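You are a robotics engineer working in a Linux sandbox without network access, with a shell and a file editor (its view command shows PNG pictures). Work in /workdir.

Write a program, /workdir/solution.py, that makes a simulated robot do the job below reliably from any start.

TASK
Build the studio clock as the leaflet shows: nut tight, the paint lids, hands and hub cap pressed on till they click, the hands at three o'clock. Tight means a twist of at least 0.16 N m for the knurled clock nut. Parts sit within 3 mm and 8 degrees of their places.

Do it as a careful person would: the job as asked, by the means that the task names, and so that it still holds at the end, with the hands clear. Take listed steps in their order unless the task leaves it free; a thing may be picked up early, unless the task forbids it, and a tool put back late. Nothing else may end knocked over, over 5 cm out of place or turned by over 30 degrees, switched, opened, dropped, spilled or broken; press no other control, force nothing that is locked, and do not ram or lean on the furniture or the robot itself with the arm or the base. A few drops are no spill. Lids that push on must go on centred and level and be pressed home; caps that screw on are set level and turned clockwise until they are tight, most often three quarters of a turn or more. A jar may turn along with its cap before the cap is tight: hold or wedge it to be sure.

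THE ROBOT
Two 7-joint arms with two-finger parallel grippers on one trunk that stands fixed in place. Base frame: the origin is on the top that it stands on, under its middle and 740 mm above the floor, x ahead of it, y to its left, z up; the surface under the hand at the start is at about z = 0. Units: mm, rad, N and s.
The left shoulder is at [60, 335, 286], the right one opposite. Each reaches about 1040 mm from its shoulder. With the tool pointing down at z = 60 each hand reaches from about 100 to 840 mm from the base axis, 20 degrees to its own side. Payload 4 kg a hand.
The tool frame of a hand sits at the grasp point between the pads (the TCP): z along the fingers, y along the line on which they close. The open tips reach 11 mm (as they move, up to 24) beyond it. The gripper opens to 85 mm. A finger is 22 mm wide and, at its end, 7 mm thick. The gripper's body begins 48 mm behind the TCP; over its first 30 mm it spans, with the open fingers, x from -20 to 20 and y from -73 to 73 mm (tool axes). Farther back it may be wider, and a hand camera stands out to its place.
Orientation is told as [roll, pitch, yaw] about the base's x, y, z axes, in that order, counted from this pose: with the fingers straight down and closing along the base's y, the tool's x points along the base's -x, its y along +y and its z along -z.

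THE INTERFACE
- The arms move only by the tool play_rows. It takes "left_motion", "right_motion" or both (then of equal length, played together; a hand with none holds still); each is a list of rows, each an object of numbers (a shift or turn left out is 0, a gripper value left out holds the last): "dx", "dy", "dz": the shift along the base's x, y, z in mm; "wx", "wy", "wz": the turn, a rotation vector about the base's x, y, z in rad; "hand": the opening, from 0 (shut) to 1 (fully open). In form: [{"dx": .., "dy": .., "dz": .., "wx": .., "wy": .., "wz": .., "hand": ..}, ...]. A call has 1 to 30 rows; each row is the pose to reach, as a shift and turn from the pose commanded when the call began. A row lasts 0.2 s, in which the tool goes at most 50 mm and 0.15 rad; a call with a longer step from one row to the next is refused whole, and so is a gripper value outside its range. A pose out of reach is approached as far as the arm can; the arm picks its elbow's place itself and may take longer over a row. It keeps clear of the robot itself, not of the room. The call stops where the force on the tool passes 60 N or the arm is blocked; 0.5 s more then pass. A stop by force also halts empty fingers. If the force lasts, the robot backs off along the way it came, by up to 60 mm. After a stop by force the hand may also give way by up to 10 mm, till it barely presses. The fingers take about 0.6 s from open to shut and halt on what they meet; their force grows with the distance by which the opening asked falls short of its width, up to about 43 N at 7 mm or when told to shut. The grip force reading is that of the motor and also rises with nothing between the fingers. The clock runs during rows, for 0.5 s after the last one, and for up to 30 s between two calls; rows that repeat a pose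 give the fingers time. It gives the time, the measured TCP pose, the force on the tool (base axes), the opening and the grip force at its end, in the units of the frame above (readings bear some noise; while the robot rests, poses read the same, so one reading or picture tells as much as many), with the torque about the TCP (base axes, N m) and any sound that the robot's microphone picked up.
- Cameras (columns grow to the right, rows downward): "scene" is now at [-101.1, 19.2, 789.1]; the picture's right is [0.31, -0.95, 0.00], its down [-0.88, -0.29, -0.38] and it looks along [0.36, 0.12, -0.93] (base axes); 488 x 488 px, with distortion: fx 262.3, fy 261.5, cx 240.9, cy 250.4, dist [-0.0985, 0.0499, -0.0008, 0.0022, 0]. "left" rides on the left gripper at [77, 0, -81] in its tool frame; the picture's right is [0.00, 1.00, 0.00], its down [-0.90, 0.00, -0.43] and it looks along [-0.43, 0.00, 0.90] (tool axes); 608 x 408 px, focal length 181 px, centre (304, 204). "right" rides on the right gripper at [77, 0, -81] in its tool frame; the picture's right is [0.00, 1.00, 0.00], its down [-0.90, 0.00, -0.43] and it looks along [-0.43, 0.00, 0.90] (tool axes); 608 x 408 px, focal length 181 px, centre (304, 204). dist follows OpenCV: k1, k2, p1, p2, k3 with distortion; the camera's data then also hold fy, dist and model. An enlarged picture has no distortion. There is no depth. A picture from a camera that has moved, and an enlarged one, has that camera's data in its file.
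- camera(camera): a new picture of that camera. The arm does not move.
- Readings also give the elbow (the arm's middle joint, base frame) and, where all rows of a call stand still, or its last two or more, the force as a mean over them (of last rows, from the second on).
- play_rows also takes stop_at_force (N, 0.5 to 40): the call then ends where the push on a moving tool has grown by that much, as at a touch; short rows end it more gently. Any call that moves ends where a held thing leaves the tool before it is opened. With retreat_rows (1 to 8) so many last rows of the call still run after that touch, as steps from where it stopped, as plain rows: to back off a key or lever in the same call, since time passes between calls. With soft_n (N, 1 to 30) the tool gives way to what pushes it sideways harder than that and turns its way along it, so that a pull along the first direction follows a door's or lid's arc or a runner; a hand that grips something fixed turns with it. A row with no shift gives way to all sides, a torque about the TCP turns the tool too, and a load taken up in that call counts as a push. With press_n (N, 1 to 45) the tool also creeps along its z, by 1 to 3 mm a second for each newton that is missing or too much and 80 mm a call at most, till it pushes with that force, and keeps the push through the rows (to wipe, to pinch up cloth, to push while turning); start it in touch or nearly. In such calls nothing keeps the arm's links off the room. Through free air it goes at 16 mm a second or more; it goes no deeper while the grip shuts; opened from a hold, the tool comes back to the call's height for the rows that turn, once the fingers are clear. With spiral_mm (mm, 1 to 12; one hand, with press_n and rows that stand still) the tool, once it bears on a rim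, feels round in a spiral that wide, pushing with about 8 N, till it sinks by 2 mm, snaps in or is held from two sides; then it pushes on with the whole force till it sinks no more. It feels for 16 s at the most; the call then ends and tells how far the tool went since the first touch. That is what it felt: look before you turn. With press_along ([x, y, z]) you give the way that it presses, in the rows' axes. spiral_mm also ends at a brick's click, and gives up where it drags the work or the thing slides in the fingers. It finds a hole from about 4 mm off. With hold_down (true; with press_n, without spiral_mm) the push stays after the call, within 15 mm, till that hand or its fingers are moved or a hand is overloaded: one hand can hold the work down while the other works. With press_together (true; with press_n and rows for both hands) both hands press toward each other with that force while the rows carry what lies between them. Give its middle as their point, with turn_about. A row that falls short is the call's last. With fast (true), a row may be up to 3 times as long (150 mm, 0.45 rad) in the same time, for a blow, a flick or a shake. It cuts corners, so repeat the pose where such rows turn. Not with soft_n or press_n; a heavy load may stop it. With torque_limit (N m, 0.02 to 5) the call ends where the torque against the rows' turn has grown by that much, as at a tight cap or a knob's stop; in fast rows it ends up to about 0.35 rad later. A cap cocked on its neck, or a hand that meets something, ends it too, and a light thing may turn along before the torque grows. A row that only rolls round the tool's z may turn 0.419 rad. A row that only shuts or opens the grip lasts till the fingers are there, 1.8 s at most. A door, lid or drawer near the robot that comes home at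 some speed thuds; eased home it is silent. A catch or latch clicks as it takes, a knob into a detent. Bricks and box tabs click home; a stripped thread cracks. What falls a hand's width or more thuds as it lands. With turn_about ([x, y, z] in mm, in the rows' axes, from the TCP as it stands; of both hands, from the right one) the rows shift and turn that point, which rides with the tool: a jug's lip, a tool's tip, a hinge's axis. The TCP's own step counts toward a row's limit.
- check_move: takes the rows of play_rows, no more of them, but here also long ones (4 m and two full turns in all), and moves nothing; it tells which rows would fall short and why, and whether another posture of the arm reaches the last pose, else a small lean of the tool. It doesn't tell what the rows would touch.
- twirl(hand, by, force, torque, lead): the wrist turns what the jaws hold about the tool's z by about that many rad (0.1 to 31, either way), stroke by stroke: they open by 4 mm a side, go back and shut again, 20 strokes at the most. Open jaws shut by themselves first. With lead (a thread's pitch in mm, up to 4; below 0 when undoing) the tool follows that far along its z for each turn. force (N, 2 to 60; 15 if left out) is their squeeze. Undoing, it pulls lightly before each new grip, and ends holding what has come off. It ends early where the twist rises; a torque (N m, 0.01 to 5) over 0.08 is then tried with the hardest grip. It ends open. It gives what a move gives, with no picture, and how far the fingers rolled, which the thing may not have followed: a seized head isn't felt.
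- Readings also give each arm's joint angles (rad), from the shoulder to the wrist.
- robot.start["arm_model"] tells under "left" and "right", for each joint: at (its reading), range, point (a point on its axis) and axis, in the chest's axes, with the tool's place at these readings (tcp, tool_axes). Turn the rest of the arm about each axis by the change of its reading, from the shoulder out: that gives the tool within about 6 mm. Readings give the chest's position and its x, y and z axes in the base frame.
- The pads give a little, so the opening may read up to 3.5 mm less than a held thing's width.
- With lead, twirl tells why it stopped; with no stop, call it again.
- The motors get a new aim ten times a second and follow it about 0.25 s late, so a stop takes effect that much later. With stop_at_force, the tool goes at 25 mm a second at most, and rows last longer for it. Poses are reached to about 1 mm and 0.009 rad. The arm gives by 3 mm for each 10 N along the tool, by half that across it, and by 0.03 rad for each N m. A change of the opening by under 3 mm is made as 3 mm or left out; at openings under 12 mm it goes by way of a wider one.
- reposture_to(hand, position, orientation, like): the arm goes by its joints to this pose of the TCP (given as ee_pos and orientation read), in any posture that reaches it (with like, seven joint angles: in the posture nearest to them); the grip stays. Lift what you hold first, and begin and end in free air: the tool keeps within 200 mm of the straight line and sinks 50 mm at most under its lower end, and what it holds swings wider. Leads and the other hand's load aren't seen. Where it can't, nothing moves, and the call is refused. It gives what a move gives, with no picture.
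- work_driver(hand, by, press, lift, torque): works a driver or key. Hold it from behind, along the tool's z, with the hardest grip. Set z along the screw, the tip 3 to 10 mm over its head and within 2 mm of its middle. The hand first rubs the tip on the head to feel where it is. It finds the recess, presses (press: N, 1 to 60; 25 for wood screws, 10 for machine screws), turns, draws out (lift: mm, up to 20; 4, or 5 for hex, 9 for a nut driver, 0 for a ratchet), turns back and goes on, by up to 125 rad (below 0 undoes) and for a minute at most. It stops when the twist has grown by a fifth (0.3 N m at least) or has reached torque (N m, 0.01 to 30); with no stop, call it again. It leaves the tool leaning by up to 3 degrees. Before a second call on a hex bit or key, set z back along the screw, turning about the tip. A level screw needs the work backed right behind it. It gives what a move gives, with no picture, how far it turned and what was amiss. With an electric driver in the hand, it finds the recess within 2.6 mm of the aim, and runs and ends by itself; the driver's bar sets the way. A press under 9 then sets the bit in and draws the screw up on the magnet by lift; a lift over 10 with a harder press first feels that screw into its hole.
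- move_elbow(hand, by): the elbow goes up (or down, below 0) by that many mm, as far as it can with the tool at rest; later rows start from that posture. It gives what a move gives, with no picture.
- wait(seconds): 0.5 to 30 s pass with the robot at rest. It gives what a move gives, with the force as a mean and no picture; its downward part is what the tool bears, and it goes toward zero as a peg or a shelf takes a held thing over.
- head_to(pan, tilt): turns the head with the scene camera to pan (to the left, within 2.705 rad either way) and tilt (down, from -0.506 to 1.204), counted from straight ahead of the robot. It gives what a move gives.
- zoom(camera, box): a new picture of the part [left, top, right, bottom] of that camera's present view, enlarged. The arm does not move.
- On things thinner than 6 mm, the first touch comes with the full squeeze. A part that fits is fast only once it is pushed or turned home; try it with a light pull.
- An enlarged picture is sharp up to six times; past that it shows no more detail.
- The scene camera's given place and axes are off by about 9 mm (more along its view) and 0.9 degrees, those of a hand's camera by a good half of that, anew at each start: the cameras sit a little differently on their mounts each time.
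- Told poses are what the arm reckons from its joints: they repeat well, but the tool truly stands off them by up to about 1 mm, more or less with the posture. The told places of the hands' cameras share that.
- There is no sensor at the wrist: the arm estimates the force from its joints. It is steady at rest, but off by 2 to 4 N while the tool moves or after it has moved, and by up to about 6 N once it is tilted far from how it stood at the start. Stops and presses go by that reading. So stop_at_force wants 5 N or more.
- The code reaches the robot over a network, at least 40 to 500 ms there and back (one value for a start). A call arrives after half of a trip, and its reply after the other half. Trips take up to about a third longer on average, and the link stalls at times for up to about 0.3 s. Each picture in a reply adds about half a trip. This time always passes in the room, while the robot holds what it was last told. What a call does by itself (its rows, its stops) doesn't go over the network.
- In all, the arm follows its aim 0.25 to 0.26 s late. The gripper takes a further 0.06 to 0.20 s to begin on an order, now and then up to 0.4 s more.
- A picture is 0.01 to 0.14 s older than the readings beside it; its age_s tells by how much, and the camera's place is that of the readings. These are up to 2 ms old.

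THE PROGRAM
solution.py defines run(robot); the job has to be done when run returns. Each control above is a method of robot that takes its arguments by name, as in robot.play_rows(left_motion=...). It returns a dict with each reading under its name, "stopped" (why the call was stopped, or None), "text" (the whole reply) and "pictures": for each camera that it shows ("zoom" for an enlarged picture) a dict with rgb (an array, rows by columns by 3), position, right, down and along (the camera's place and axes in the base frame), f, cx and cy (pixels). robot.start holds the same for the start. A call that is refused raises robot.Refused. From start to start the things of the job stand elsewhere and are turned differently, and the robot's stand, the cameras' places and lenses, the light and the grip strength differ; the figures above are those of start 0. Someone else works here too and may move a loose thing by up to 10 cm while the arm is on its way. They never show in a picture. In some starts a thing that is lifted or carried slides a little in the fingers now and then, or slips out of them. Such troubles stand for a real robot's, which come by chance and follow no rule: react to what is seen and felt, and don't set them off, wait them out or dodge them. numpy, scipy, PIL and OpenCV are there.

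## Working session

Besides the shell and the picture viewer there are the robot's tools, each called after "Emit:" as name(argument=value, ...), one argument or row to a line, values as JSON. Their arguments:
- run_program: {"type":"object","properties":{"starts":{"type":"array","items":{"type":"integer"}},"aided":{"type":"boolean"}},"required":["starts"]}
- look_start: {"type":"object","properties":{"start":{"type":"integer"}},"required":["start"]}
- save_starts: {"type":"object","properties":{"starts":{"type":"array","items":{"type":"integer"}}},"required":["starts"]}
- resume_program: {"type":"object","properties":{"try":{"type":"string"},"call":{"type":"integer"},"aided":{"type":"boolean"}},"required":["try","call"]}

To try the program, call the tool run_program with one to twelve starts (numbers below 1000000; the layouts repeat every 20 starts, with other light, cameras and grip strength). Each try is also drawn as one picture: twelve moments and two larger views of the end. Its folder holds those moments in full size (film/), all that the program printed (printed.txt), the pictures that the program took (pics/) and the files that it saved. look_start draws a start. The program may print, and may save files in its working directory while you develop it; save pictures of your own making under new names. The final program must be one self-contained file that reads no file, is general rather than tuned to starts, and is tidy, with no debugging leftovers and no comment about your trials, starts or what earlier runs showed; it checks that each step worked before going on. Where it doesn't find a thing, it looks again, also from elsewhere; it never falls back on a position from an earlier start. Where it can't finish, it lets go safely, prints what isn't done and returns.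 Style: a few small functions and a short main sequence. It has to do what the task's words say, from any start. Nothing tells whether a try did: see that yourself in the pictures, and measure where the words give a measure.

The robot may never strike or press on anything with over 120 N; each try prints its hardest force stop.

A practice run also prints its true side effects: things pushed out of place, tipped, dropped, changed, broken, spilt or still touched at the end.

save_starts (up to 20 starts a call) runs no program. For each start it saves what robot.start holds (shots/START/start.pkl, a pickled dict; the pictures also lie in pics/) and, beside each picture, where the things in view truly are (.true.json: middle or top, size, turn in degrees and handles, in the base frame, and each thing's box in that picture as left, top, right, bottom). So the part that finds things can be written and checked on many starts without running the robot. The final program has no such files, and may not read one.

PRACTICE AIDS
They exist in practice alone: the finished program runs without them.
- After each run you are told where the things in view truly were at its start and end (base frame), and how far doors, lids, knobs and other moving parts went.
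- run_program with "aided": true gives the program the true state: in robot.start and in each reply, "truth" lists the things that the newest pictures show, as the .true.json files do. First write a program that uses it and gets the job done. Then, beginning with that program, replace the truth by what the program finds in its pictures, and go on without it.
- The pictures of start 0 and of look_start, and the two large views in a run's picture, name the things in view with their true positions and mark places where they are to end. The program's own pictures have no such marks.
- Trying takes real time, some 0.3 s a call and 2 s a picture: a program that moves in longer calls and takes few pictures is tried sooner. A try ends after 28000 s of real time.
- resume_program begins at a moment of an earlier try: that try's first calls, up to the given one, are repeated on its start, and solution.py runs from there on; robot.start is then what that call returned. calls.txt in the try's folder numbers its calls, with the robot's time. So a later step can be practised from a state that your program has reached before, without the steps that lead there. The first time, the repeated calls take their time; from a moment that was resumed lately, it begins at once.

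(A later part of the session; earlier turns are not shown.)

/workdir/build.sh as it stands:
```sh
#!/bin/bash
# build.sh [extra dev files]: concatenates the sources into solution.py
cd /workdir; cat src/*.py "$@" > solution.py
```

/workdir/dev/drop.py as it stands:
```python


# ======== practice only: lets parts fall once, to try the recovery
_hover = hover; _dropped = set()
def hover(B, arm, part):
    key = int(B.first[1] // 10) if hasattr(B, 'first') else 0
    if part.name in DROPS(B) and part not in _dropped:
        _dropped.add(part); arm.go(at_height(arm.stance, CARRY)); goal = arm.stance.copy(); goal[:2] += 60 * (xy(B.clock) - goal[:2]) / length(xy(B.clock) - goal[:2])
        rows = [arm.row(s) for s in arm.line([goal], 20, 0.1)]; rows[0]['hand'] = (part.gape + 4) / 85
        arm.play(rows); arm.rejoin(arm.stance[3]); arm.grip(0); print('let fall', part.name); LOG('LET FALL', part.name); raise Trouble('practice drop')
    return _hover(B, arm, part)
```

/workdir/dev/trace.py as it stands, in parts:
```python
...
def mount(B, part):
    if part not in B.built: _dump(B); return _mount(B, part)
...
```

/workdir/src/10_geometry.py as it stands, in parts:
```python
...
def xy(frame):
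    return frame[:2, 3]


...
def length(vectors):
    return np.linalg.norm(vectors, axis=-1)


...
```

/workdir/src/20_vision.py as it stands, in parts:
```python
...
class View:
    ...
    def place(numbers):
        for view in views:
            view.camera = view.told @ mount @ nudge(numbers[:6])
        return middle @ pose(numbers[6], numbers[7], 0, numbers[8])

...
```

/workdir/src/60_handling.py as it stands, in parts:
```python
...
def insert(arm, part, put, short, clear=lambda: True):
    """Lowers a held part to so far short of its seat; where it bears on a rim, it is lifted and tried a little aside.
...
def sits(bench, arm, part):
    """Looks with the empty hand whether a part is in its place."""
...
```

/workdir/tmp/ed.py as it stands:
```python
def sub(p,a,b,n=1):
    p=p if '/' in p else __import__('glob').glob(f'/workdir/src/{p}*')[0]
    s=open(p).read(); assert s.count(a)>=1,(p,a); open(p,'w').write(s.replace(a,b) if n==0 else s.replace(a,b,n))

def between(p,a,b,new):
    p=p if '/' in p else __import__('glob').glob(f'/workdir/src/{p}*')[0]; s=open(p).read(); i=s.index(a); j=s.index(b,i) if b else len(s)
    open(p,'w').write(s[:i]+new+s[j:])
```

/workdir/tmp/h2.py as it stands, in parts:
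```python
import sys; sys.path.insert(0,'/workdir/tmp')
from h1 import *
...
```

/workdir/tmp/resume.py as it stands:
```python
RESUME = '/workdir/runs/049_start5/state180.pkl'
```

```bash
cd /workdir && cat src/50_planning.py src/60_handling.py
```

```text
# ---------------------------------------------------------------- choosing grips

TILTS = (0.0, 0.1, -0.1, 0.2, -0.2, 0.32, -0.32, 0.45)


@dataclass
class Plan:
    cost: float
    arm: Arm
    pick: np.ndarray
    put: np.ndarray
    final: bool = True      # false if the part is only taken to a spare place


def awkwardness(bench, arm, stance):
    gap = bench.table.clearance(apply(tool(stance), BODY)).min()
    return arm.strain(stance) + max(0, 25 - gap) / 5


def stance_through(arm, point, z, yaw, tilt):
    """The stance at this height in which the tool's axis runs through a point."""
    spot = point[:2] - direction(yaw) * np.tan(tilt) * (point[2] - z - 11 * abs(np.sin(tilt)))
    return arm.stance_for(tool(stance_at(spot, z, yaw, tilt)))


def pick_stance(arm, part, frame, grip, tilt):
    """The stance for gripping an upright part."""
    ground = frame[2, 3]
    z = ground + (part.tip if ground > 12 or part is movement else max(part.tip, 0.4))
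    return stance_through(arm, apply(frame @ pose(yaw=grip), part.middle), z, heading(frame) + grip, tilt)


def footing(part, seen, stance):
    """The share of the ground under the open fingers that something else takes up."""
    reach = part.gape / 2 + np.array([3, 8, 13, 18])
    points = apply(pose(*stance[:2], seen.frame[2, 3] + 4, stance[3]), box((-13, -7, 0, 7, 13), np.r_[reach, -reach], [0]))
    clear = GROUND + " brown" if stance[2] > 8.5 else "table"
    return 1 - seen.view.has(clear, points).mean()


def pick_cost(bench, arm, part, seen, pick):
    failures = sum(np.all(np.abs(pick - miss) < (4, 4, 4, 0.3, 0.05)) for miss in bench.misses)
    return (awkwardness(bench, arm, pick) + 8 * footing(part, seen, pick) * (part is not palette) + failures
            + (0.5 if arm.parked else 0.1 * abs(pick[3] - arm.stance[3])))


def overhang(grip):
    """The cost of holding the palette by two wells that are far from its heavy end."""
    return 0.6 * (grip - PI) ** 2


def crowding(bench, part, stance):
    """How far the opening fingers would come too near to the lids that are in place."""
    others = [bench.seat(other)[:3, 3] for other in lids if other in bench.built]
    local = np.abs(apply(np.linalg.inv(tool(stance)), np.reshape(others, (-1, 3))))[:, :2]
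    return np.maximum(0, 15 - length(np.maximum(local - (13, part.gape / 2 + 15), 0))).sum() * (part in lids)


def best_put(bench, arm, part, hold, goal, free):
    """The least awkward stance that brings a held part to the goal, with its cost; free leaves its turn open."""
    stances = [arm.stance_for(goal @ pose(yaw=yaw) @ np.linalg.inv(hold)) for yaw in angles(24 if free else 1)]
    costs = [awkwardness(bench, arm, stance) + crowding(bench, part, stance) / 2 for stance in stances]
    return min(costs), stances[np.argmin(costs)]


def plans(bench, part, seen, goal, free, fuss):
    """Ways for one arm to take a part to the goal, the best first; fuss is the cost of tilting the tool."""
    found = []
    for arm in bench.arms:
        for tilt in TILTS[:1] if part is palette else TILTS:
            picks = [pick_stance(arm, part, seen.frame, grip, tilt) for grip in part.grips]
            costs = [pick_cost(bench, arm, part, seen, pick) + overhang(grip) * (part is palette)
                     for pick, grip in zip(picks, part.grips)]
            for index in np.argsort(costs)[:7 if part is palette else 2]:
                if costs[index] < 12:
                    hold = np.linalg.inv(tool(picks[index])) @ seen.frame
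                    cost, put = best_put(bench, arm, part, hold, goal, free)
                    found.append(Plan(costs[index] + cost + fuss * abs(put[4]), arm, picks[index], put))
    return sorted(found, key=lambda plan: plan.cost)


def stance_over(bench, part):
    """The arm, and its stance in the air, with which to work on a part that is at its seat."""
    def cost(arm, stance):
        return (awkwardness(bench, arm, stance) + crowding(bench, part, stance) / 2 + part.fuss * abs(stance[4])
                + (1 if arm is not bench.arm else 0.3 * abs(stance[3] - arm.stance[3])))

    seat = bench.seat(part)
    yaws = heading(seat) + np.array(part.grips) if part.keyed else bench.arm.stance[3] + angles(24)
    options = [(arm, arm.stance_for(tool(stance_at(xy(seat), CARRY - 8, yaw, tilt))))
               for arm in bench.arms for yaw in yaws for tilt in (TILTS[:1] if part is nut else TILTS)]
    return min(options, key=lambda option: cost(*option))


def spare_place(bench, near, room):
    """A place on the table with this much room around it that both arms reach with ease."""
    spots = box(np.arange(130, 460, 15), np.arange(-300, 301, 15), [0])
    costs = 3 * outside(bench.room(spots), room, np.inf) + length(spots[:, :2] - xy(near)) / 10
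    for arm in bench.arms:
        costs += outside(length(spots[:, :2] - arm.shoulder), 270, 660)
    return pose(*spots[costs.argmin()])


def relays(bench, part):
    """Ways to take a part to a spare place, with the cost of fitting it from there."""
    if part in (gasket, washer, palette):
        return []
    seen = bench.seen[part]
    spare = spare_place(bench, seen.frame, part.shape.size + 35)
    stops = [Sighting(1, spare @ pose(yaw=yaw), seen.view) for yaw in angles(4 if part.keyed else 1)]
    onward = [plan.cost for stop in stops for plan in plans(bench, part, stop, bench.seat(part), not part.keyed, part.fuss)]
    return [replace(plan, cost=plan.cost + min(onward, default=99) + 1, final=False)
            for plan in plans(bench, part, seen, spare, True, 1)]


def first_in_reach(bench, options):
    for plan in sorted(options, key=lambda plan: plan.cost)[:16]:
        arm = bench.use(plan.arm)
        arm.limber()
        if arm.reaches(*arm.route(arm.stance, plan.pick), plan.pick, *arm.route(plan.pick, plan.put), plan.put):
            return plan
    return None


def choose(bench, part):
    """The best plan that an arm can carry out, by way of a spare place if that is easier."""
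    direct = plans(bench, part, bench.seen[part], bench.seat(part), not part.keyed, part.fuss)
    easy = [plan for plan in direct if plan.cost < 2.5][:6]
    plan = first_in_reach(bench, easy) or first_in_reach(bench, direct[len(easy):][:10] + relays(bench, part))
    if plan is None:
        raise Trouble(f"no arm reaches the {part.name}")
    return plan


def tipped_picks(bench, part, frame):
    """Ways to grip a part that leans or lies, as (cost, arm, stance, turn about the closing line that would right it)."""
    axis, found = frame[:3, 2], []
    yaws = heading(frame) + np.array(part.grips) if part.keyed else np.arctan2(axis[1], axis[0]) + angles(4)
    for arm, yaw, tilt, aside in itertools.product(bench.arms, yaws, np.linspace(-1, 1, 11), (0, 5, -5)):
        point = apply(frame, part.middle) + aside * np.r_[direction(yaw), 0]
        pick = stance_through(arm, point, max(part.shape.foot(frame), 0) + 0.6, yaw, tilt)
        skew = abs(axis[:2] @ direction(yaw + PI / 2))
        turn = np.clip(np.arctan2(axis[:2] @ direction(yaw), axis[2]), -1.4, 1.4) * (skew < 0.7)
        x, _, z = apply(np.linalg.inv(tool(pick)) @ frame, part.shape.centre)
        cost = (pick_cost(bench, arm, part, bench.seen[part], pick) + 0.6 * outside(x, -6, 6) + 0.6 * outside(z, 0, 22)
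                + 0.5 * abs(tilt) + 5 * outside(tilt - turn, -0.55, 1.0) + 1.5 * (lean(frame) - abs(turn))
                + 30 * skew * (1 - skew) + abs(aside) / 20)
        found.append((cost, arm, pick, turn))
    return sorted(found, key=lambda option: option[0])


def choose_righting(bench, part, frame):
    """The best plan for taking a part that leans or lies to a spare place, turning it toward upright on the way."""
    spare, options = spare_place(bench, frame, 85), []
    for cost, arm, pick, turn in tipped_picks(bench, part, frame)[:12]:
        hold, puts = np.linalg.inv(tool(pick)) @ frame, []
        for yaw in angles(12):
            goal = part.shape.resting(tool(stance_at((0, 0), 0, yaw, pick[4] - turn)) @ hold, xy(spare), 0)
            put = arm.stance_for(goal @ np.linalg.inv(hold))
            body = apply(tool(put), BODY)
            cramped = outside(bench.room(body), 15, np.inf) @ (body[:, 2] < 55) / 30
            puts.append(Plan(cost + awkwardness(bench, arm, put) + cramped + 0.1 * abs(put[3] - pick[3]), arm, pick, put, False))
        options += sorted(puts, key=lambda plan: plan.cost)[:3]
    plan = first_in_reach(bench, options)
    if plan is None:
        raise Trouble(f"no arm can stand the {part.name} up")
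    return plan


def best_clock_pose(bench):
    """A pose for the back, near its present one, that leaves room for the palette and is well in reach."""
    board = np.vstack([circle(113, 0, count=24), box((-110, -135, -160, -185), (-75, -45, -15, 15, 45, 70, 90), [0])])
    shifts = np.vstack([[0, 0], 20 * direction(angles(8)), 40 * direction(angles(12))])
    frames = np.array([pose(*xy(bench.clock) + shift, 0, heading(bench.clock) + turn) for shift in shifts for turn in angles(36)])
    room = bench.room(np.array([apply(frame, board) for frame in frames]), [(xy(bench.clock), 122)])
    source = bench.seen[palette].frame
    lifter = min(bench.arms, key=lambda arm: length(xy(source) - arm.shoulder))

    def strains(frame):
        return np.array([lifter.strain(pick_stance(lifter, palette, frame, grip, 0)) for grip in palette.grips])

    def cost(frame):
        reach = min(outside(length(xy(frame) - arm.shoulder), 245, 690) for arm in bench.arms)
        changed = length(xy(frame) - xy(bench.clock)) / 40 + 0.3 * abs(wrap(heading(frame) - heading(bench.clock)))
        return reach / 8 + changed + min(lifting + strains(frame)) + 0.3 * abs(wrap(heading(frame) - heading(source)))

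    lifting = strains(source) + overhang(np.array(palette.grips))
    cramped = np.maximum(0, 14 - room).sum(1) / 10
    return frames[min(np.flatnonzero(cramped < cramped.min() + 4), key=lambda index: cramped[index] + cost(frames[index]))]


# ---------------------------------------------------------------- taking and bringing

def refind(bench, arm, part):
    """Looks for a part near where it was last seen."""
    last = bench.seen[part].frame
    for radius in (part.shape.size + 60, 400):
        view = arm.look(last[:3, 3], radius)
        found = likeliest(sightings(view, part, last[2, 3]), last)
        if found and found.score > 0.4 and length(xy(found.frame) - xy(last)) < 135:
            grounds = bench.grounds(part, found.frame)
            if min(abs(found.frame[2, 3] - ground) for ground in grounds) > 10:
                found.frame = at_level(view, found.frame, grounds[0])
            if not part.keyed:
                found.frame = pose(*found.frame[:3, 3], heading(last))
            bench.seen[part] = found
            return True
    return False


def measure(bench, arm, part):
    """The pose of a part under the hand, from the sighting from above and a close picture."""
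    seen = bench.seen[part]
    views = [seen.view, arm.look(apply(seen.frame, (0, 0, 6)), part.shape.size + 8)]
    close, share = locate(views[1], part.shape, seen.frame, 6, 0.04 * part.keyed, rise=4)
    z, grounds = crossing(views, [seen.frame[:3, 3], close[:3, 3]])[2], bench.grounds(part, seen.frame)
    if part.leans and share - stray(z, grounds) < 0.65:
        frame, score = tumbled(views, part, seen.frame, grounds)
        if score > max(0.4, share - 0.1) and lean(frame) > 0.7 * part.leans[0]:
            return frame
    if share < 0.4:
        raise Trouble(f"the {part.name} is not where it was")
    ground = min(grounds, key=lambda ground: abs(ground - z))
    return at_level(views[1], close, np.clip(z, ground - 1.3, ground + 1.3))


def look_down(bench, arm, plan):
    """Holds the camera nearly straight above the place of a grip."""
    yaws = plan.pick[3] + wrap(angles(12))
    stances = [stance_at(plan.pick[:2] + reach * direction(yaw), CARRY, yaw) for yaw in yaws for reach in (80, 50)]
    costs = [awkwardness(bench, arm, stance) + 0.4 * abs(stance[3] - plan.pick[3]) for stance in stances]
    arm.travel(stances[np.argmin(costs + np.tile([0, 0.5], len(yaws)))], opening=85)


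def approach(bench, part):
    """Finds the part afresh from above with the arm that is to take it; gives that arm's plan."""
    plan = choose(bench, part)
    for _ in range(4):
        arm = plan.arm
        if not arm.calibrated:
            loose = [lid for lid in lids if lid in bench.seen]
            bench.calibrate(arm, min(loose, key=lambda lid: abs(length(xy(bench.seen[lid].frame) - arm.shoulder) - 470)))
        if part is palette:
            bench.sight_shaft(arm)
        look_down(bench, arm, plan)
        before = bench.seen[part].frame
        if not refind(bench, arm, part):
            bench.doubts.append((part, xy(bench.seen.pop(part).frame)))
            raise Trouble(f"the {part.name} is not where it was")
        plan = choose(bench, part)
        if plan.arm is arm and length(xy(bench.seen[part].frame) - xy(before)) < 20:
            return plan
    raise Trouble(f"the {part.name} does not stay in its place")


def take(bench, part):
    """Measures a part from close by and grips it; gives the plan for carrying it."""
    plan = approach(bench, part)
    arm, opening = plan.arm, part.gape + (0 if part is palette else 5)
    arm.travel(raised(plan.pick, 45 if part is movement else 32), opening=opening)
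    frame = measure(bench, arm, part)
    if lean(frame) > 0.1:
        plan = choose_righting(bench, part, frame)
        arm, pick = plan.arm, plan.pick
        arm.travel(raised(pick, 32), opening=opening)
    else:
        grip = min(part.grips, key=lambda grip: abs(wrap(heading(frame) + grip - plan.pick[3])))
        pick = pick_stance(arm, part, frame, grip, plan.pick[4])
        arm.go(at_height(pick, arm.stance[2]))
    bench.misses.append(pick)
    if arm.lower(pick) > (5 if lean(frame) > 0.1 else 1.5):
        raise Trouble(f"the fingers found no room beside the {part.name}")
    arm.grip(part.squeeze)
    if not holds(arm, part):
        raise Trouble(f"the {part.name} is not between the fingers")
    bench.misses.pop()
    arm.load, arm.source = np.linalg.inv(arm.now) @ frame, pick
    arm.load[1, 3] -= apply(arm.load, part.shape.centre)[1]
    return plan


def holds(arm, part):
    return abs(arm.opening - part.width) < 3.5


def check_hold(arm, part):
    """The pose of a held part in the tool's frame, as the camera shows it."""
    expected, shape = arm.now @ arm.load, SQUEEZED_GASKET if part is gasket else part.shape
    view = arm.look(apply(expected, (0, 0, 6)), shape.size + 8)
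    loose = {"rise": 3, "tip": 0.05} if part is palette else {}
    frame, share = locate(view, shape, expected, 3, 0.15 * part.keyed, **loose)
    slid, slid_share = locate_held(view, shape, expected, arm.now, 0.25 * (part in (movement, palette)))
    sunk, tipped = expected[2, 3] - slid[2, 3], lean(np.linalg.inv(expected) @ slid)
    if sunk > 1.7 and slid_share > share - 0.1 or tipped > 0.06 and slid_share > share + 0.1:
        frame, share = slid, slid_share
    if share < 0.3 or not holds(arm, part):
        raise Trouble(f"the {part.name} has slipped in the fingers")
    return np.linalg.inv(arm.now) @ frame


def hover(bench, arm, part):
    """Brings a held part above its seat; gives the stance that would seat it."""
    for _ in range(4):
        _, put = best_put(bench, arm, part, arm.load, bench.seat(part), not part.keyed)
        arm.travel(raised(put, 76 - part.seat[2, 3] - min(part.tip, 0)))
        arm.load = check_hold(arm, part)
        held = arm.now @ arm.load
        if part is not palette:
            bench.sight_clock(arm, [apply(held, points) for points in part.shape.solids or [part.shape.points]])
        seat = bench.seat(part)
        shift = seat[:3, 3] - held[:3, 3]
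        turn = wrap(heading(seat) - heading(held)) * part.keyed
        if length(shift[:2]) < 6 and abs(turn) < 0.2 and lean(held) < 0.04:
            return stance_of(pose(*seat[:3, 3], turn) @ pose(*-held[:3, 3]) @ arm.now, arm.stance[3])
    raise Trouble(f"the {part.name} does not stay over its seat")


def set_down(bench, arm, part, put):
    """Stands a held part on the ground below a stance."""
    put = at_height(put, max(put[2], -1))
    arm.travel(raised(put, 15))
    arm.lower(put, 7)
    frame = arm.now @ arm.load
    spot = apply(frame, part.shape.centre)
    ground = min(bench.grounds(part, frame), key=lambda ground: abs(ground - part.shape.foot(frame)))
    bench.seen[part].frame = pose(*spot[:2], ground, heading(frame))
    let_go(arm, part)


def let_go(arm, part):
    arm.grip(part.gape)
    arm.load = None
    arm.go(at_height(arm.stance, CARRY))


def insert(arm, part, put, short, clear=lambda: True):
    """Lowers a held part to so far short of its seat; where it bears on a rim, it is lifted and tried a little aside.

    Gives the stance that seats it."""
    for offset in np.vstack([[0, 0], 0.9 * direction(angles(5) * 2), 1.7 * direction(angles(7) * 3)]):
        aim = stance_at(put[:2] + offset, *put[2:])
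        arm.go(at_height(aim, arm.stance[2]), dwell=3)
        if arm.lower(raised(aim, short)) < 1.8 and clear():
            return aim
        arm.go(at_height(aim, arm.height() + 5))
    raise Trouble(f"the {part.name} does not go in")


def sits(bench, arm, part):
    """Looks with the empty hand whether a part is in its place."""
    if part is palette:
        arm.go(stance_at(xy(bench.clock), CARRY, *arm.stance[3:]))
    bench.sight_clock(arm)
    seat = bench.seat(part)
    view = arm.look(apply(seat, (0, 0, 6)), part.shape.size + 8)
    frame, share = locate(view, SUNK_MOVEMENT if part is movement else part.shape, seat, 5, 0.3 * part.keyed)
    turn = abs(wrap(heading(frame) - heading(seat))) * part.keyed
    return share > 0.25 and length(xy(frame) - xy(seat)) < (2.4 if part is movement else 1.6) and turn < 0.09
```

```bash
cd /workdir && cat src/70_fitting.py; cat lg.sh tr.sh rs.sh; ls runs | tail -8
```

```text
# ---------------------------------------------------------------- fitting the parts

def place_movement(bench, arm, part, put):
    arm.lower(insert(arm, part, put, 7), 6)


def place_gasket(bench, arm, part, put):
    """The gasket is tight on the thread; it is started in the grip."""
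    insert(arm, part, put, 25)
    arm.press(14, rows=5)
    arm.ease()


def place_palette(bench, arm, part, put):
    """The palette hides the clock and tips in the fingers where it bears on something, so it is watched on the way down."""
    def level():
        return lean(np.linalg.inv(arm.load) @ check_hold(arm, part)) < 0.016

    for short in (39, 17, 4):
        put = insert(arm, part, put, short, level)
    arm.lower(put, 6)


def place_washer(bench, arm, part, put):
    """The finger tips reach below the washer, so it slides the last bit by itself."""
    insert(arm, part, put, 4.5)


def place_nut(bench, arm, part, put):
    """Sets the nut on the thread and gives it a first turn."""
    insert(arm, part, put, 7)
    arm.press(6, rows=4)
    bench.wound = 0.0
    wind(bench, arm, PI)


def place_snap(bench, arm, part, put):
    """Lids, hands and cap are first pressed in the grip."""
    insert(arm, part, put, 2)
    for force in (17, 25):
        if not arm.clicked:
            arm.press(force)
    arm.ease()


def come_over(bench, part, opening):
    """Holds the empty hand above a part that is at its seat."""
    arm, stance = stance_over(bench, part)
    bench.use(arm).limber()
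    arm.travel(stance, opening=part.gape)
    bench.sight_clock(arm)
    yaw, tilt = stance[3:]
    spot = xy(bench.seat(part)) - 8 * np.sign(tilt) * direction(yaw)
    arm.go(stance_at(spot, *stance[2:]), opening=opening, dwell=4)
    return arm


def tamp(bench, part, top, opening, home):
    """Presses on a part's top with the finger tips, ever harder, till it is home."""
    arm = come_over(bench, part, opening)
    above = arm.stance
    arm.lower(at_height(above, top))
    for force in (22, 30, 37, 45, 45):
        arm.press(force, rows=10)
        if done := home(arm):
            break
    arm.ease()
    arm.grip(opening + 12)
    arm.go(above)
    arm.grip(40)
    if not done:
        raise Trouble(f"the {part.name} does not go home")


def push_gasket(bench, part):
    tamp(bench, part, 33, 14, lambda arm: arm.height() < 23.5)


def push_snap(bench, part):
    if not any(arm.clicked for arm in bench.arms):
        top = bench.seat(part)[2, 3] + (25 if part in lids else 14)
        tamp(bench, part, top, {hour_hand: 9.5, minute_hand: 8}.get(part, 0), lambda arm: arm.clicked)


def stroke_end(arm):
    """The yaw at which a clockwise stroke of the wrist ends."""
    return min(arm.yaw(arm.stance, roll) for roll in (0.45, 0.45 + 1.5 * PI))


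def wind(bench, arm, angle, **options):
    """Turns the gripped nut clockwise by this angle, or as far as the wrist goes."""
    before = arm.stance[3]
    arm.roll_to(max(before - angle, min(stroke_end(arm), before)), dwell=2, **options)
    bench.wound += before - arm.stance[3]


def wind_home(bench, arm):
    """Turns the nut in small steps through the rest of a stroke; tells whether it got tight.

    The torque's reading is rough. Surer signs are that the whole clock turns along or that the fingers ride up on the nut's
    corners; either takes 0.2 N m. The last steps are made while pressing the clock down, which gives some margin."""
    narrowest = arm.opening
    bench.sight_clock(arm, turn=0.25)
    while arm.stance[3] > stroke_end(arm) + 0.5:
        before, narrowest = heading(bench.clock), min(narrowest, arm.opening)
        wind(bench, arm, 0.2)
        bench.sight_clock(arm, turn=0.2)
        if wrap(before - heading(bench.clock)) > 0.07 or arm.opening > narrowest + 0.9:
            for _ in range(2):
                wind(bench, arm, 0.17, press_n=6)
                bench.sight_clock(arm, turn=0.2)
            arm.ease()
            return True
    return False


def tighten(bench, part):
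    """Turns the nut down, stroke by stroke; it begins to bear after about six turns."""
    arm = come_over(bench, part, part.gape)
    middle = arm.stance[:2]
    for _ in range(12):
        arm.roll_to(stroke_end(arm) + 1.5 * PI)
        if arm.lower(stance_at(middle, 34, arm.stance[3])) > 2:
            raise Trouble("the fingers found no room beside the nut")
        arm.grip(0)
        if not holds(arm, part):
            raise Trouble("the nut is not between the fingers")
        if bench.wound < 33:
            wind(bench, arm, 33 - bench.wound, torque_limit=0.55)
        if wind_home(bench, arm):
            let_go(arm, part)
            bench.find_clock()
            return come_over(bench, part, part.gape)
        arm.grip(part.gape)
    raise Trouble("the nut does not tighten")


def face_clock(bench):
    """Turns the back by its movement so that the palette will have room."""
    goal = best_clock_pose(bench)
    for _ in range(4):
        turn = wrap(heading(goal) - heading(bench.clock))
        if abs(turn) < 0.1 and length(xy(goal) - xy(bench.clock)) < 8:
            return
        step = pose(*xy(goal), 0, heading(bench.clock) + np.clip(turn, -1.7, 1.7)) @ movement.seat
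        options = []
        for arm in bench.arms:
            for grip, tilt in itertools.product(movement.grips, TILTS):
                pick = pick_stance(arm, movement, bench.seat(movement), grip, tilt)
                put = stance_of(step @ np.linalg.inv(bench.seat(movement)) @ tool(pick), pick[3])
                options.append(Plan(arm.strain(pick) + arm.strain(put) + 5 * abs(tilt) + arm.parked / 2, arm, pick, put))
        plan = min(options, key=lambda plan: plan.cost)
        arm, before = bench.use(plan.arm), bench.clock
        arm.limber()
        arm.travel(at_height(plan.pick, 70), opening=movement.gape)
        bench.sight_clock(arm)
        if length(xy(bench.clock) - xy(before)) > 10:
            goal = best_clock_pose(bench)
            continue
        pick = stance_of(bench.clock @ np.linalg.inv(before) @ tool(plan.pick), plan.pick[3])
        arm.go(at_height(pick, 70))
        if arm.lower(raised(pick, 1)) < 2:
            arm.grip(0)
            held = np.linalg.inv(arm.now) @ bench.clock
            arm.move(at_height(plan.put, arm.stance[2]), step=10, dwell=2)
            bench.clock = pose(*xy(arm.now @ held), 0, heading(arm.now @ held))
        let_go(arm, movement)
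        bench.sight_clock(arm)


PLACE = {movement: place_movement, gasket: place_gasket, palette: place_palette, washer: place_washer, nut: place_nut}
SECURE = {gasket: push_gasket, nut: tighten} | dict.fromkeys([*lids, hour_hand, minute_hand, cap], push_snap)


# ---------------------------------------------------------------- the job

def bring(bench, part):
    """Takes a part to its seat, or to a spare place from which it is easier to fit."""
    if part is palette:
        face_clock(bench)
    plan = take(bench, part)
    arm = plan.arm
    if not plan.final:
        set_down(bench, arm, part, raised(plan.put, -1))
        return
    PLACE.get(part, place_snap)(bench, arm, part, hover(bench, arm, part))
    del bench.seen[part]
    bench.placed = part
    let_go(arm, part)


def look_for(bench, part):
    """Finds a part that was lost from sight, at its seat or on the table."""
    bench.find_clock()
    arm, stance = stance_over(bench, part)
    bench.use(arm).limber()
    arm.travel(at_height(stance, CARRY), opening=85)
    if sits(bench, arm, part):
        bench.placed = part
        return
    bench.survey()
    if part not in bench.seen:
        raise Trouble(f"the {part.name} is nowhere to be seen")


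def attempt(bench, part):
    if part not in bench.seen:
        look_for(bench, part)
    for _ in range(6):
        if bench.placed is not part:
            bring(bench, part)
    if bench.placed is part and part in SECURE:
        SECURE[part](bench, part)
    if bench.placed is not part or not sits(bench, bench.arm, part):
        raise Trouble(f"the {part.name} does not sit in its place")
    bench.built.append(part)


def recover(bench, part):
    """Empties the hand safely after a try that failed."""
    arm, bench.placed = bench.arm, None
    if arm.load is not None and holds(arm, part):
        set_down(bench, arm, part, arm.source)
        bench.find_clock()
        return
    if arm.load is not None:
        bench.seen.pop(part, None)
    if arm.stance[2] < 70:
        arm.grip(max(arm.opening + 4, part.gape) if arm.opening < 60 else arm.opening)
    arm.load = None
    arm.move(at_height(arm.stance, max(arm.stance[2], CARRY)))


def mount(bench, part, tries=6):
    """Fits one part; after a mishap it looks where the part has got to and tries again."""
    for arm in bench.arms:
        arm.clicked = False
    for left in reversed(range(tries)):
        try:
            attempt(bench, part)
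            break
        except (Trouble, bench.robot.Refused):
            with suppress(Trouble, bench.robot.Refused):
                recover(bench, part)
            if not left:
                raise
    if part in (movement, palette, lids[-1]):
        bench.sight_shaft(bench.arm)


def prepare(bench):
    """Finds the back, calibrates the hands' cameras on it and looks the table over."""
    for arm in bench.arms:
        arm.go(at_height(arm.stance, 310))
    bench.find_back()
    for arm in bench.arms:
        if length(xy(bench.clock) - arm.shoulder) < 790:
            bench.calibrate(arm, back)
    bench.survey()


def withdraw(bench):
    """Opens the hands and takes them clear of the work."""
    for arm in sorted(bench.arms, key=lambda arm: arm is not bench.arm):
        with suppress(Trouble, bench.robot.Refused):
            if arm.load is not None:
                arm.lower(at_height(arm.stance, 0))
                arm.grip(min(arm.opening + 9, 85))
            arm.park()


def run(robot):
    bench = Bench(robot)
    try:
        prepare(bench)
        for part in STEPS:
            mount(bench, part)
    except (Trouble, robot.Refused) as trouble:
        print(f"Stopped: {trouble}. Not fitted:", ", ".join(part.name for part in STEPS if part not in bench.built))
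    withdraw(bench)
#!/bin/bash
# lg.sh RUN [from pattern] [max lines]: the log of a run from the first match on
cd /workdir; sed -n "/${2:-mount}/,\$p" runs/$1/log.txt | grep -v "^ *\(File\|try\|~\|raise\|swing\|Trace\)" | sed 's/; the commanded pose is now the measured one//; s/\. /  /g; s/  */ /g' | cut -c1-${4:-190} | head -${3:-200}
#!/bin/bash
# tr.sh RUN [before] [after] [width]: the log around each trouble
cd /workdir; grep -v "^ *\(File\|try\|~\|raise\|swing\|Trace\)" runs/$1/log.txt | grep -v "loc seek_clock.* s0.[012]" | sed 's/\. /  /g; s/  */ /g' | grep -B${2:-6} -A${3:-3} "TROUBLE" | cut -c1-${4:-170}
#!/bin/bash
# rs.sh RUN CALL : builds solution.py to resume from runs/RUN/stateCALL.pkl
cd /workdir; echo "RESUME = '/workdir/runs/$1/state$2.pkl'" > tmp/resume.py; shift; shift; ./build.sh dev/trace.py tmp/resume.py "$@"
047_start56
047_start57
047_start59
048_start18
048_start5
049_start18
049_start5
050_start5
```

```bash
cd /workdir && cat > tmp/drops.py <<'EOF'


_WHAT = {(202, 125): ["nut", "green lid", "hub cap"], (333, 261): ["pink lid", "grey lid", "hour hand"], (266, 281): ["gasket", "minute hand", "white lid"],
         (359, 284): ["washer", "black lid", "blue lid"], (186, 149): ["red lid", "teal lid", "brown lid"], (290, 256): ["yellow lid", "purple lid", "hub cap"]}
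_first = []
def DROPS(B):
    if not _first: _first.append(min(_WHAT, key=lambda c: length(xy(B.clock) - c)))
    return _WHAT[_first[0]]
_hover0 = hover
def hover(B, arm, part):
    DROPS(B); return _hover0(B, arm, part)
EOF
python - <<'EOF'
import sys; sys.path.insert(0,'/workdir/tmp')
from ed import *
sub('70','''def withdraw(bench):''','''def inspect(bench):
    """Looks the finished clock over; gives the parts that have left their places."""
    return [part for part in (*lids, hour_hand, minute_hand, cap) if not sits(bench, bench.arm, part)]


def withdraw(bench):''')
sub('70','''            mount(bench, part)
    except''','''            mount(bench, part)
        for part in inspect(bench):
            print(f"The {part.name} does not seem to be in its place.")
    except''')
EOF
./build.sh dev/trace.py dev/drop.py tmp/drops.py && python -c "import solution" && echo ok
```

```text
ok
```

```bash
cd /workdir && tail -30 solution.py && grep -n "def inspect" -A4 solution.py
```

```text
_prepare = prepare
def prepare(B): _load(B, RESUME) if 'RESUME' in globals() else _prepare(B)
_run = run
def run(robot):
    t = time.process_time()
    try: _run(_Robot(robot))
    except Exception as e: LOG(traceback.format_exc()); print('CRASH', ''.join(traceback.format_exception(e)[-1 if isinstance(e, Trouble) else -3:])[-400:])
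    print('built', len(_B[0].built), f'cpu {time.process_time() - t:.0f}')


# ======== practice only: lets parts fall once, to try the recovery
_hover = hover; _dropped = set()
def hover(B, arm, part):
    key = int(B.first[1] // 10) if hasattr(B, 'first') else 0
    if part.name in DROPS(B) and part not in _dropped:
        _dropped.add(part); arm.go(at_height(arm.stance, CARRY)); goal = arm.stance.copy(); goal[:2] += 60 * (xy(B.clock) - goal[:2]) / length(xy(B.clock) - goal[:2])
        rows = [arm.row(s) for s in arm.line([goal], 20, 0.1)]; rows[0]['hand'] = (part.gape + 4) / 85
        arm.play(rows); arm.rejoin(arm.stance[3]); arm.grip(0); print('let fall', part.name); LOG('LET FALL', part.name); raise Trouble('practice drop')
    return _hover(B, arm, part)


_WHAT = {(202, 125): ["nut", "green lid", "hub cap"], (333, 261): ["pink lid", "grey lid", "hour hand"], (266, 281): ["gasket", "minute hand", "white lid"],
         (359, 284): ["washer", "black lid", "blue lid"], (186, 149): ["red lid", "teal lid", "brown lid"], (290, 256): ["yellow lid", "purple lid", "hub cap"]}
_first = []
def DROPS(B):
    if not _first: _first.append(min(_WHAT, key=lambda c: length(xy(B.clock) - c)))
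    return _WHAT[_first[0]]
_hover0 = hover
def hover(B, arm, part):
    DROPS(B); return _hover0(B, arm, part)
1640:def inspect(bench):
1641-    """Looks the finished clock over; gives the parts that have left their places."""
1642-    return [part for part in (*lids, hour_hand, minute_hand, cap) if not sits(bench, bench.arm, part)]
1643-
1644-
```

Emit:
run_program(
  starts=[12,14],
  aided=true,
)

```text
start 12: the program ran to its end; ended at 689 s after 340 calls; force stops 0; side effects: none; picture: runs/051_start12/film.png
truly, at the start (base frame, mm): clock back middle [202.0, 125.0, 15.0], turned 81.0 degrees; clock movement middle [438.0, 49.0, 31.0], turned 22.0 degrees; rubber gasket middle [240.0, -60.0, 17.0], turned -90.0 degrees; wooden palette middle [286.0, 411.0, 34.0], turned 8.0 degrees; brass washer middle [290.0, -60.0, 17.0], turned -90.0 degrees; knurled clock nut middle [348.0, -67.0, 13.0], turned -75.0 degrees; yellow paint lid middle [187.0, -37.0, 11.0], turned -120.0 degrees; orange paint lid middle [207.0, -299.0, 11.0], turned -74.0 degrees; red paint lid middle [299.0, -324.0, 11.0], turned 47.0 degrees; pink paint lid middle [372.0, -155.0, 11.0], turned -98.0 degrees; purple paint lid middle [225.0, -197.0, 11.0], turned -166.0 degrees; blue paint lid middle [322.0, -242.0, 11.0], turned -110.0 degrees; teal paint lid middle [306.0, -149.0, 11.0], turned -82.0 degrees; green paint lid middle [535.0, -120.0, 11.0], turned -20.0 degrees; brown paint lid middle [69.0, -143.0, 11.0], turned -75.0 degrees; black paint lid middle [457.0, -185.0, 11.0], turned -100.0 degrees
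truly, at the end (base frame, mm): clock back middle [215.0, 111.0, 15.0], turned -56.0 degrees; clock movement middle [220.0, 114.0, 35.0], turned -57.0 degrees; rubber gasket middle [216.0, 110.0, 21.0], turned 49.0 degrees; wooden palette middle [286.0, 411.0, 34.0], turned 8.0 degrees; yellow paint lid middle [187.0, -37.0, 11.0], turned -120.0 degrees; orange paint lid middle [207.0, -299.0, 11.0], turned -74.0 degrees; red paint lid middle [299.0, -324.0, 11.0], turned 47.0 degrees; pink paint lid middle [372.0, -155.0, 11.0], turned -98.0 degrees; purple paint lid middle [225.0, -197.0, 11.0], turned -166.0 degrees; blue paint lid middle [322.0, -242.0, 11.0], turned -110.0 degrees; teal paint lid middle [306.0, -149.0, 11.0], turned -82.0 degrees; green paint lid middle [535.0, -120.0, 11.0], turned -20.0 degrees; brown paint lid middle [69.0, -143.0, 11.0], turned -75.0 degrees; black paint lid middle [457.0, -185.0, 11.0], turned -100.0 degrees; grey paint lid middle [519.0, -264.0, 11.0], turned 131.0 degrees; white paint lid middle [408.0, -241.0, 11.0], turned -112.0 degrees
#137 palette is not where it was
#177 palette is not where it was
#217 palette is not where it was
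#257 palette is not where it was
#297 palette is not where it was
#337 palette is not where it was
Stopped: the palette is not where it was. Not fitted: palette, washer, nut, pink lid, red lid, orange lid, yellow lid, green lid, teal lid, blue lid, purple lid, white lid, grey lid, black lid, brown lid, hour hand, minute hand, hub cap
built 2 cpu 114

start 14: the program ran to its end; ended at 492 s after 251 calls; force stops 0; side effects: none; picture: runs/051_start14/film.png
truly, at the start (base frame, mm): clock back middle [333.0, 261.0, 15.0], turned -33.0 degrees; clock movement middle [554.0, -65.0, 31.0], turned 72.0 degrees; rubber gasket middle [216.0, 52.0, 17.0], turned -92.0 degrees; wooden palette middle [389.0, 578.0, 34.0], turned -6.0 degrees; brass washer middle [266.0, 50.0, 17.0], turned -92.0 degrees; knurled clock nut middle [317.0, 61.0, 13.0], turned 143.0 degrees; yellow paint lid middle [136.0, 0.0, 11.0], turned 25.0 degrees; orange paint lid middle [265.0, -260.0, 11.0], turned -22.0 degrees; red paint lid middle [275.0, -204.0, 11.0], turned 101.0 degrees; pink paint lid middle [253.0, -47.0, 11.0], turned -105.0 degrees; purple paint lid middle [325.0, -152.0, 11.0], turned -85.0 degrees; blue paint lid middle [409.0, -82.0, 11.0], turned -86.0 degrees; teal paint lid middle [319.0, -37.0, 11.0], turned -86.0 degrees; green paint lid middle [459.0, -32.0, 11.0], turned -108.0 degrees; brown paint lid middle [153.0, -68.0, 11.0], turned 39.0 degrees; black paint lid middle [359.0, -104.0, 11.0], turned -27.0 degrees
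truly, at the end (base frame, mm): clock movement middle [361.0, 360.0, 35.0], turned -31.0 degrees; wooden palette middle [327.0, 374.0, 26.0], turned -31.0 degrees; brass washer middle [265.0, 72.0, 9.0], turned -88.0 degrees; knurled clock nut middle [315.0, 63.0, 13.0], turned 143.0 degrees; yellow paint lid middle [136.0, 0.0, 11.0], turned 25.0 degrees; orange paint lid middle [265.0, -260.0, 11.0], turned -22.0 degrees; red paint lid middle [275.0, -204.0, 11.0], turned 101.0 degrees; pink paint lid middle [253.0, -47.0, 11.0], turned -105.0 degrees; purple paint lid middle [325.0, -152.0, 11.0], turned -85.0 degrees; blue paint lid middle [409.0, -82.0, 11.0], turned -86.0 degrees; teal paint lid middle [319.0, -37.0, 11.0], turned -86.0 degrees; green paint lid middle [459.0, -32.0, 11.0], turned -108.0 degrees; brown paint lid middle [153.0, -68.0, 11.0], turned 39.0 degrees; black paint lid middle [359.0, -104.0, 11.0], turned -27.0 degrees; grey paint lid middle [375.0, -216.0, 11.0], turned 131.0 degrees; white paint lid middle [250.0, -101.0, 11.0], turned -164.0 degrees
let fall washer
#157 practice drop
#198 fingers found no room beside washer
#210 fingers found no room beside washer
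#221 fingers found no room beside washer
#232 fingers found no room beside washer
#247 fingers found no room beside washer
Stopped: the fingers found no room beside the washer. Not fitted: washer, nut, pink lid, red lid, orange lid, yellow lid, green lid, teal lid, blue lid, purple lid, white lid, grey lid, black lid, brown lid, hour hand, minute hand, hub cap
built 3 cpu 70
```

```bash
cd /workdir && ./tr.sh 051_start12 14 6 200 | head -60; echo ======; ./lg.sh 051_start14 "LET FALL" 70 200
```

```text
 grip 64 -> [216.43 111.42 4.35 -1.85 0.01] F[0 1.6 0.8] o64.4 
 loc sight_clock v27 s1.00 [215.88 110.92 -0.15 -13.45 0.15] d [-0.77 -1.25 -0.15] 2.5
 loc sight_clock v28 s0.99 [215.84 110.7 -0.13 -13.45 0.15] d [-0.04 -0.23 0.02] 0.0
 lower 0.1 [215.91 111.65 4.98 -1.8 0 ] F[ 0.6 -0.8 3 ] o64.4 
 grip 0 -> [215.97 110.78 5.2 -1.81 0 ] F[ 0.7 -2.6 2.1] o56.0 
 grip 64 -> [216.07 111.08 4.38 -2.6 0 ] F[ 1.4 -0.6 2.2] o64.7 
 loc sight_clock v29 s1.00 [215.31 111.55 0 -55.89 0.19] d [-0.68 -0.02 0 ] 2.4
 take palette #126 t272
 choose 1.3 left [279.14 470.36 24.63 2.23 0 ] [245.64 173.79 17 1.12 0 ] final True
 sight_shaft left #131 t286
 loc sight_clock v30 s1.00 [215.17 110.91 -0.09 -56.46 0.14] d [-0.14 -0.64 -0.1 ] -0.6
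 loc sight_shaft v31 s0.73 [215.4 110.7 3.91 -56.46 0 ] d [ 0.09 -0 0 ] 0.0
 sight_shaft [0.3 0.07]
 refind False 1.00 [321.69 415.66 29.13 7.87 0 ]
 !! TROUBLE the palette is not where it was
 recover palette #137 t296
 look_for palette #138 t298
 find_clock #138 t298
 loc seek_clock v32 s0.99 [216.78 109.94 0.1 -57.32 0 ] d [ 1.61 -0.97 0.19] -0.9
 loc seek_clock v33 s0.99 [216.97 109.88 0.27 -57 0 ] d [-0.27 -1.22 0.27] -57.0
 seek_clock True [216.78 109.94 0.1 -57.32 0 ]
--
 loc sits v37 s0.06 [212.63 106.11 21.55 -58.68 0 ] d [-2.55 -4.65 0 ] -2.2
 sits False
 survey #147 t317
 survey nut 0.94[348 -66.] teal 0.93[ 306 -148.] hour 0.90[385 -45.] palette 1.00[322 416.] minute 0.86[432 -36.] washer 0.80[290 -60.] purple 0.84[ 227 -198.] brown 0.80[ 70 -142.] black 0.83[ 457 -1
 bring palette #167 t349
 face_clock #167 t349
 best_clock_pose [215.07 110.87 0.05 -56.43 0 ] -> [215.07 110.87 0 -56.43 0 ]
 take palette #167 t349
 choose 1.3 left [279.46 470.45 24.63 2.23 0 ] [246.03 172.82 17.05 1.11 0 ] final True
 sight_shaft left #171 t363
 loc sight_clock v38 s1.00 [215.18 110.82 0.18 -56.46 0.16] d [ 0.11 -0.05 0.13] -0.0
 loc sight_shaft v39 s0.75 [215.39 110.62 4.18 -56.46 0 ] d [-0.02 0.01 0 ] 0.0
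 sight_shaft [0.28 0.06]
 refind False 1.00 [322.02 415.75 29.13 7.89 0 ]
 !! TROUBLE the palette is not where it was
 recover palette #177 t372
 look_for palette #178 t374
 find_clock #178 t374
 loc seek_clock v40 s0.97 [217.04 110.05 0.53 -56.91 0 ] d [ 1.86 -0.77 0.35] -0.5
 loc seek_clock v41 s0.97 [216.99 110.04 0.41 -57 0 ] d [-1.47 -0.68 0.41] -57.0
 seek_clock True [217.04 110.05 0.53 -56.91 0 ]
--
 loc sits v45 s0.08 [213.61 105.73 21.55 -57.73 0 ] d [-1.76 -4.99 0 ] -1.3
 sits False
 survey #187 t393
 survey nut 0.94[348 -66.] minute 0.92[432 -36.] hour 0.91[385 -44.] teal 0.91[ 306 -148.] purple 0.85[ 227 -198.] washer 0.79[290 -60.] black 0.84[ 457 -185.] brown 0.80[ 71 -141.] palette 1.00[322 4
 bring palette #207 t425
 face_clock #207 t425
 best_clock_pose [215.27 110.82 0.05 -56.41 0 ] -> [215.27 110.82 0 -56.41 0 ]
 take palette #207 t425
 choose 1.3 left [279.59 470.54 24.89 2.23 0 ] [246.2 172.79 17.05 1.11 0 ] final True
 sight_shaft left #211 t439
 loc sight_clock v46 s1.00 [215 110.77 0.12 -56.44 0.14] d [-0.27 -0.06 0.07] -0.0
 loc sight_shaft v47 s0.71 [215.17 110.51 4.12 -56.44 0 ] d [-0.05 -0.05 0 ] 0.0
 sight_shaft [ 0.3 -0 ]
 refind False 1.00 [322.12 415.83 29.39 7.86 0 ]
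 !! TROUBLE the palette is not where it was
 recover palette #217 t449
======
 LET FALL washer
 !! TROUBLE practice drop
 recover washer #157 t328
 look_for washer #158 t329
 find_clock #158 t329
 loc seek_clock v42 s1.00 [358.08 353.31 -0.94 -30.67 0 ] d [ 0.78 -1.18 -0.06] 0.0
 loc seek_clock v43 s1.00 [358.21 353.24 -0.41 -30.67 0 ] d [-5.03 -1.14 -0.41] -0.7
 seek_clock True [358.08 353.31 -0.94 -30.67 0 ]
 stance_over left [358.05 353.22 82 1.57 0 ]
 loc sight_clock v44 s1.00 [357.23 354.72 -0.99 -30.65 0.29] d [-0.85 1.41 -0.05] 0.0
 loc sits v45 s0.22 [357.33 359.72 28.71 -30.65 0 ] d [0.13 5.1 0 ] 0.0
 sits False
 survey #166 t350
 survey nut 1.00[317 61.] washer 1.00[269 69.] black 0.92[ 359 -103.] blue 0.90[409 -82.] purple 0.90[ 325 -151.] teal 0.86[319 -37.] brown 0.88[154 -67.] orange 0.88[ 264 -258.] hour 0.79[330 9.] min
 bring washer #186 t384
 take washer #186 t384
 choose 0.6 left [268.93 69.27 11.26 3.1 0 ] [357.2 354.63 25.21 2.87 0 ] final True
 refind True 1.00 [265.91 70.2 8.41 -2.33 0 ]
 choose 0.1 left [265.91 70.2 8.81 3.1 0 ] [357.2 354.63 29.11 2.87 0 ] final True
 loc measure v46 s0.72 [266.09 69.69 7.7 -2.33 0 ] d [ 0.19 -0.52 -0.71] 0.0
 crossing [265.93 69.95 7.38]
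 lower 7.0 [265.49 68.13 14.8 3.1 0 ] F[-1.4 1.5 5 ] o36.8 stopped in row 3 (left hand): touch
 !! TROUBLE the fingers found no room beside the washer
 recover washer #198 t416
 grip 41 -> [265.39 68.16 14.7 3.1 0 ] F[-1 0.2 3.1] o40.4 
 bring washer #200 t418
 take washer #200 t418
 choose 0.4 left [265.91 70.2 8.81 -0.04 0 ] [357.2 354.63 29.11 2.87 0 ] final True
 refind True 1.00 [265.86 69.06 7.77 -2.33 0 ]
 choose 6.1 left [265.86 69.06 8.17 -0.04 0 ] [357.2 354.63 29.11 2.87 0 ] final True
 loc measure v47 s0.77 [265.8 70.01 7.87 -2.33 0 ] d [-0.06 0.95 0.1 ] 0.0
 crossing [265.87 69.53 7.73]
 lower 6.7 [266.29 67.76 14.8 -0.04 0 ] F[-0.7 0.4 0.9] o36.8 stopped in row 3 (left hand): touch
 !! TROUBLE the fingers found no room beside the washer
 recover washer #210 t437
 grip 41 -> [266.19 67.76 14.7 -0.04 0 ] F[-0.5 0.1 -0.6] o40.8 
 bring washer #212 t440
 take washer #212 t440
 choose 6.6 left [265.81 69.06 8.17 -0.04 -0.1 ] [357.24 354.61 29.11 2.87 -0.1 ] final True
 refind True 1.00 [265.73 69.11 7.76 -2.33 0 ]
 choose 6.6 left [265.68 69.11 8.16 -0.04 -0.1 ] [357.24 354.61 29.11 2.87 -0.1 ] final True
 loc measure v48 s0.80 [266.01 70.03 7.36 -2.33 0 ] d [ 0.28 0.92 -0.4 ] 0.0
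 crossing [265.75 69.57 7.76]
 lower 6.7 [265.61 68.17 14.81 -0.04 -0.1 ] F[-1.4 0.7 0.5] o36.8 stopped in row 3 (left hand): touch
 !! TROUBLE the fingers found no room beside the washer
 recover washer #221 t452
 grip 41 -> [265.66 68.17 14.7 -0.04 -0.1 ] F[-1.5 0.6 -0.9] o40.8 
 bring washer #223 t454
 take washer #223 t454
 choose 6.6 left [265.78 69.1 8.16 -0.04 0.1 ] [357.15 354.64 29.11 2.87 0.1 ] final True
 refind True 1.00 [265.6 69.06 7.7 -2.33 0 ]
 choose 6.6 left [265.65 69.05 8.1 -0.04 0.1 ] [357.15 354.64 29.11 2.87 0.1 ] final True
 loc measure v49 s0.70 [264.79 70.01 9.56 -2.33 0 ] d [-0.81 0.95 1.86] 0.0
 crossing [265.6 69.51 7.62]
 lower 6.9 [265.82 68.78 14.93 -0.04 0.1 ] F[0.7 0.2 2.1] o37.2 stopped in row 3 (left hand): touch
 !! TROUBLE the fingers found no room beside the washer
 recover washer #232 t466
 grip 41 -> [265.72 68.58 14.93 -0.04 0.1 ] F[0.8 0.1 2 ] o41.2 
 bring washer #234 t468
 take washer #234 t468
 reaches NO left hand would fall short: row 8, 9, 10, 11, 12, 13 (row 8: joint 6, 7 at its end (1 is at the shoulder); short by 2.0 mm and 0.908 rad; another posture of the arm reaches the last pose)
 reaches NO left hand would fall short: row 8, 9, 10, 11, 12, 13 (row 8: joint 6, 7 at its end (1 is at the shoulder); short by 2.0 mm and 0.785 rad; another posture of the arm reaches the last pose)
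 choose 7.1 left [265.28 69.07 8.1 -0.04 -0.2 ] [357.51 354.54 29.11 2.87 -0.2 ] final True
 refind True 1.00 [265.64 69.09 7.74 -2.33 0 ]
 reaches NO left hand would fall short: row 8, 9, 10, 11, 12, 13 (row 8: joint 6, 7 at its end (1 is at the shoulder); short by 1.0 mm and 0.768 rad; another posture of the arm reaches the last pose)
 reaches NO left hand would fall short: row 8, 9, 10, 11, 12, 13 (row 8: joint 6, 7 at its end (1 is at the shoulder); short by 0.0 mm and 0.908 rad; another posture of the arm reaches the last pose)
 choose 6.7 left [265.32 69.1 8.14 -0.04 -0.2 ] [357.51 354.54 29.11 2.87 -0.2 ] final True
 loc measure v50 s0.80 [265.88 70.11 7.24 -2.33 0 ] d [ 0.24 1.02 -0.51] 0.0
 crossing [265.65 69.6 7.52]
 lower 7.1 [265.02 68.34 15.03 -0.04 -0.19] F[-0.7 0.6 0.3] o36.8 stopped in row 3 (left hand): touch
```

```bash
cd /workdir && sed -n 128,140p runs/051_start12/calls.txt | cut -c1-220; ls runs/051_start12/pics | sed -n 50,75p | tr '\n' ' '; cat tmp/mont.py
```

```text
128 280.7 s reposture_to
129 285.3 s reposture_to
130 286.1 s play_rows
131 286.3 s check_move
132 290.8 s play_rows
133 290.9 s zoom
134 291.3 s zoom
135 296.0 s play_rows
136 296.2 s camera
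137 296.8 s camera
138 298.0 s play_rows
139 302.1 s play_rows
140 306.2 s reposture_to
067_zoom.png 068_zoom.json 068_zoom.png 069_zoom.json 069_zoom.png 070_zoom.json 070_zoom.png 077_zoom.json 077_zoom.png 081_zoom.json 081_zoom.png 087_zoom.json 087_zoom.png 088_zoom.json 088_zoom.png 095_zoom.json 095_zoom.png 096_zoom.json 096_zoom.png 098_zoom.json 098_zoom.png 099_zoom.json 099_zoom.png 102_zoom.json 102_zoom.png 106_zoom.json import sys, cv2, numpy as np
# usage: mont.py out cols scale files...
out,cols,sc=sys.argv[1],int(sys.argv[2]),float(sys.argv[3])
import os
if os.path.exists(out): os.remove(out)
ims=[]
for f in sys.argv[4:]:
    im=cv2.imread(f)
    im=cv2.resize(im,None,fx=sc,fy=sc,interpolation=cv2.INTER_CUBIC if sc>1 else cv2.INTER_AREA)
    cv2.putText(im,f.split('/')[-1][:-4],(3,14),0,0.45,(0,0,255),1)
    ims.append(im)
H=max(i.shape[0] for i in ims);W=max(i.shape[1] for i in ims)
rows=(len(ims)+cols-1)//cols
M=np.zeros((rows*H,cols*W,3),np.uint8)
for k,i in enumerate(ims):
    M[k//cols*H:k//cols*H+i.shape[0],k%cols*W:k%cols*W+i.shape[1]]=i
cv2.imwrite(out,M)
```

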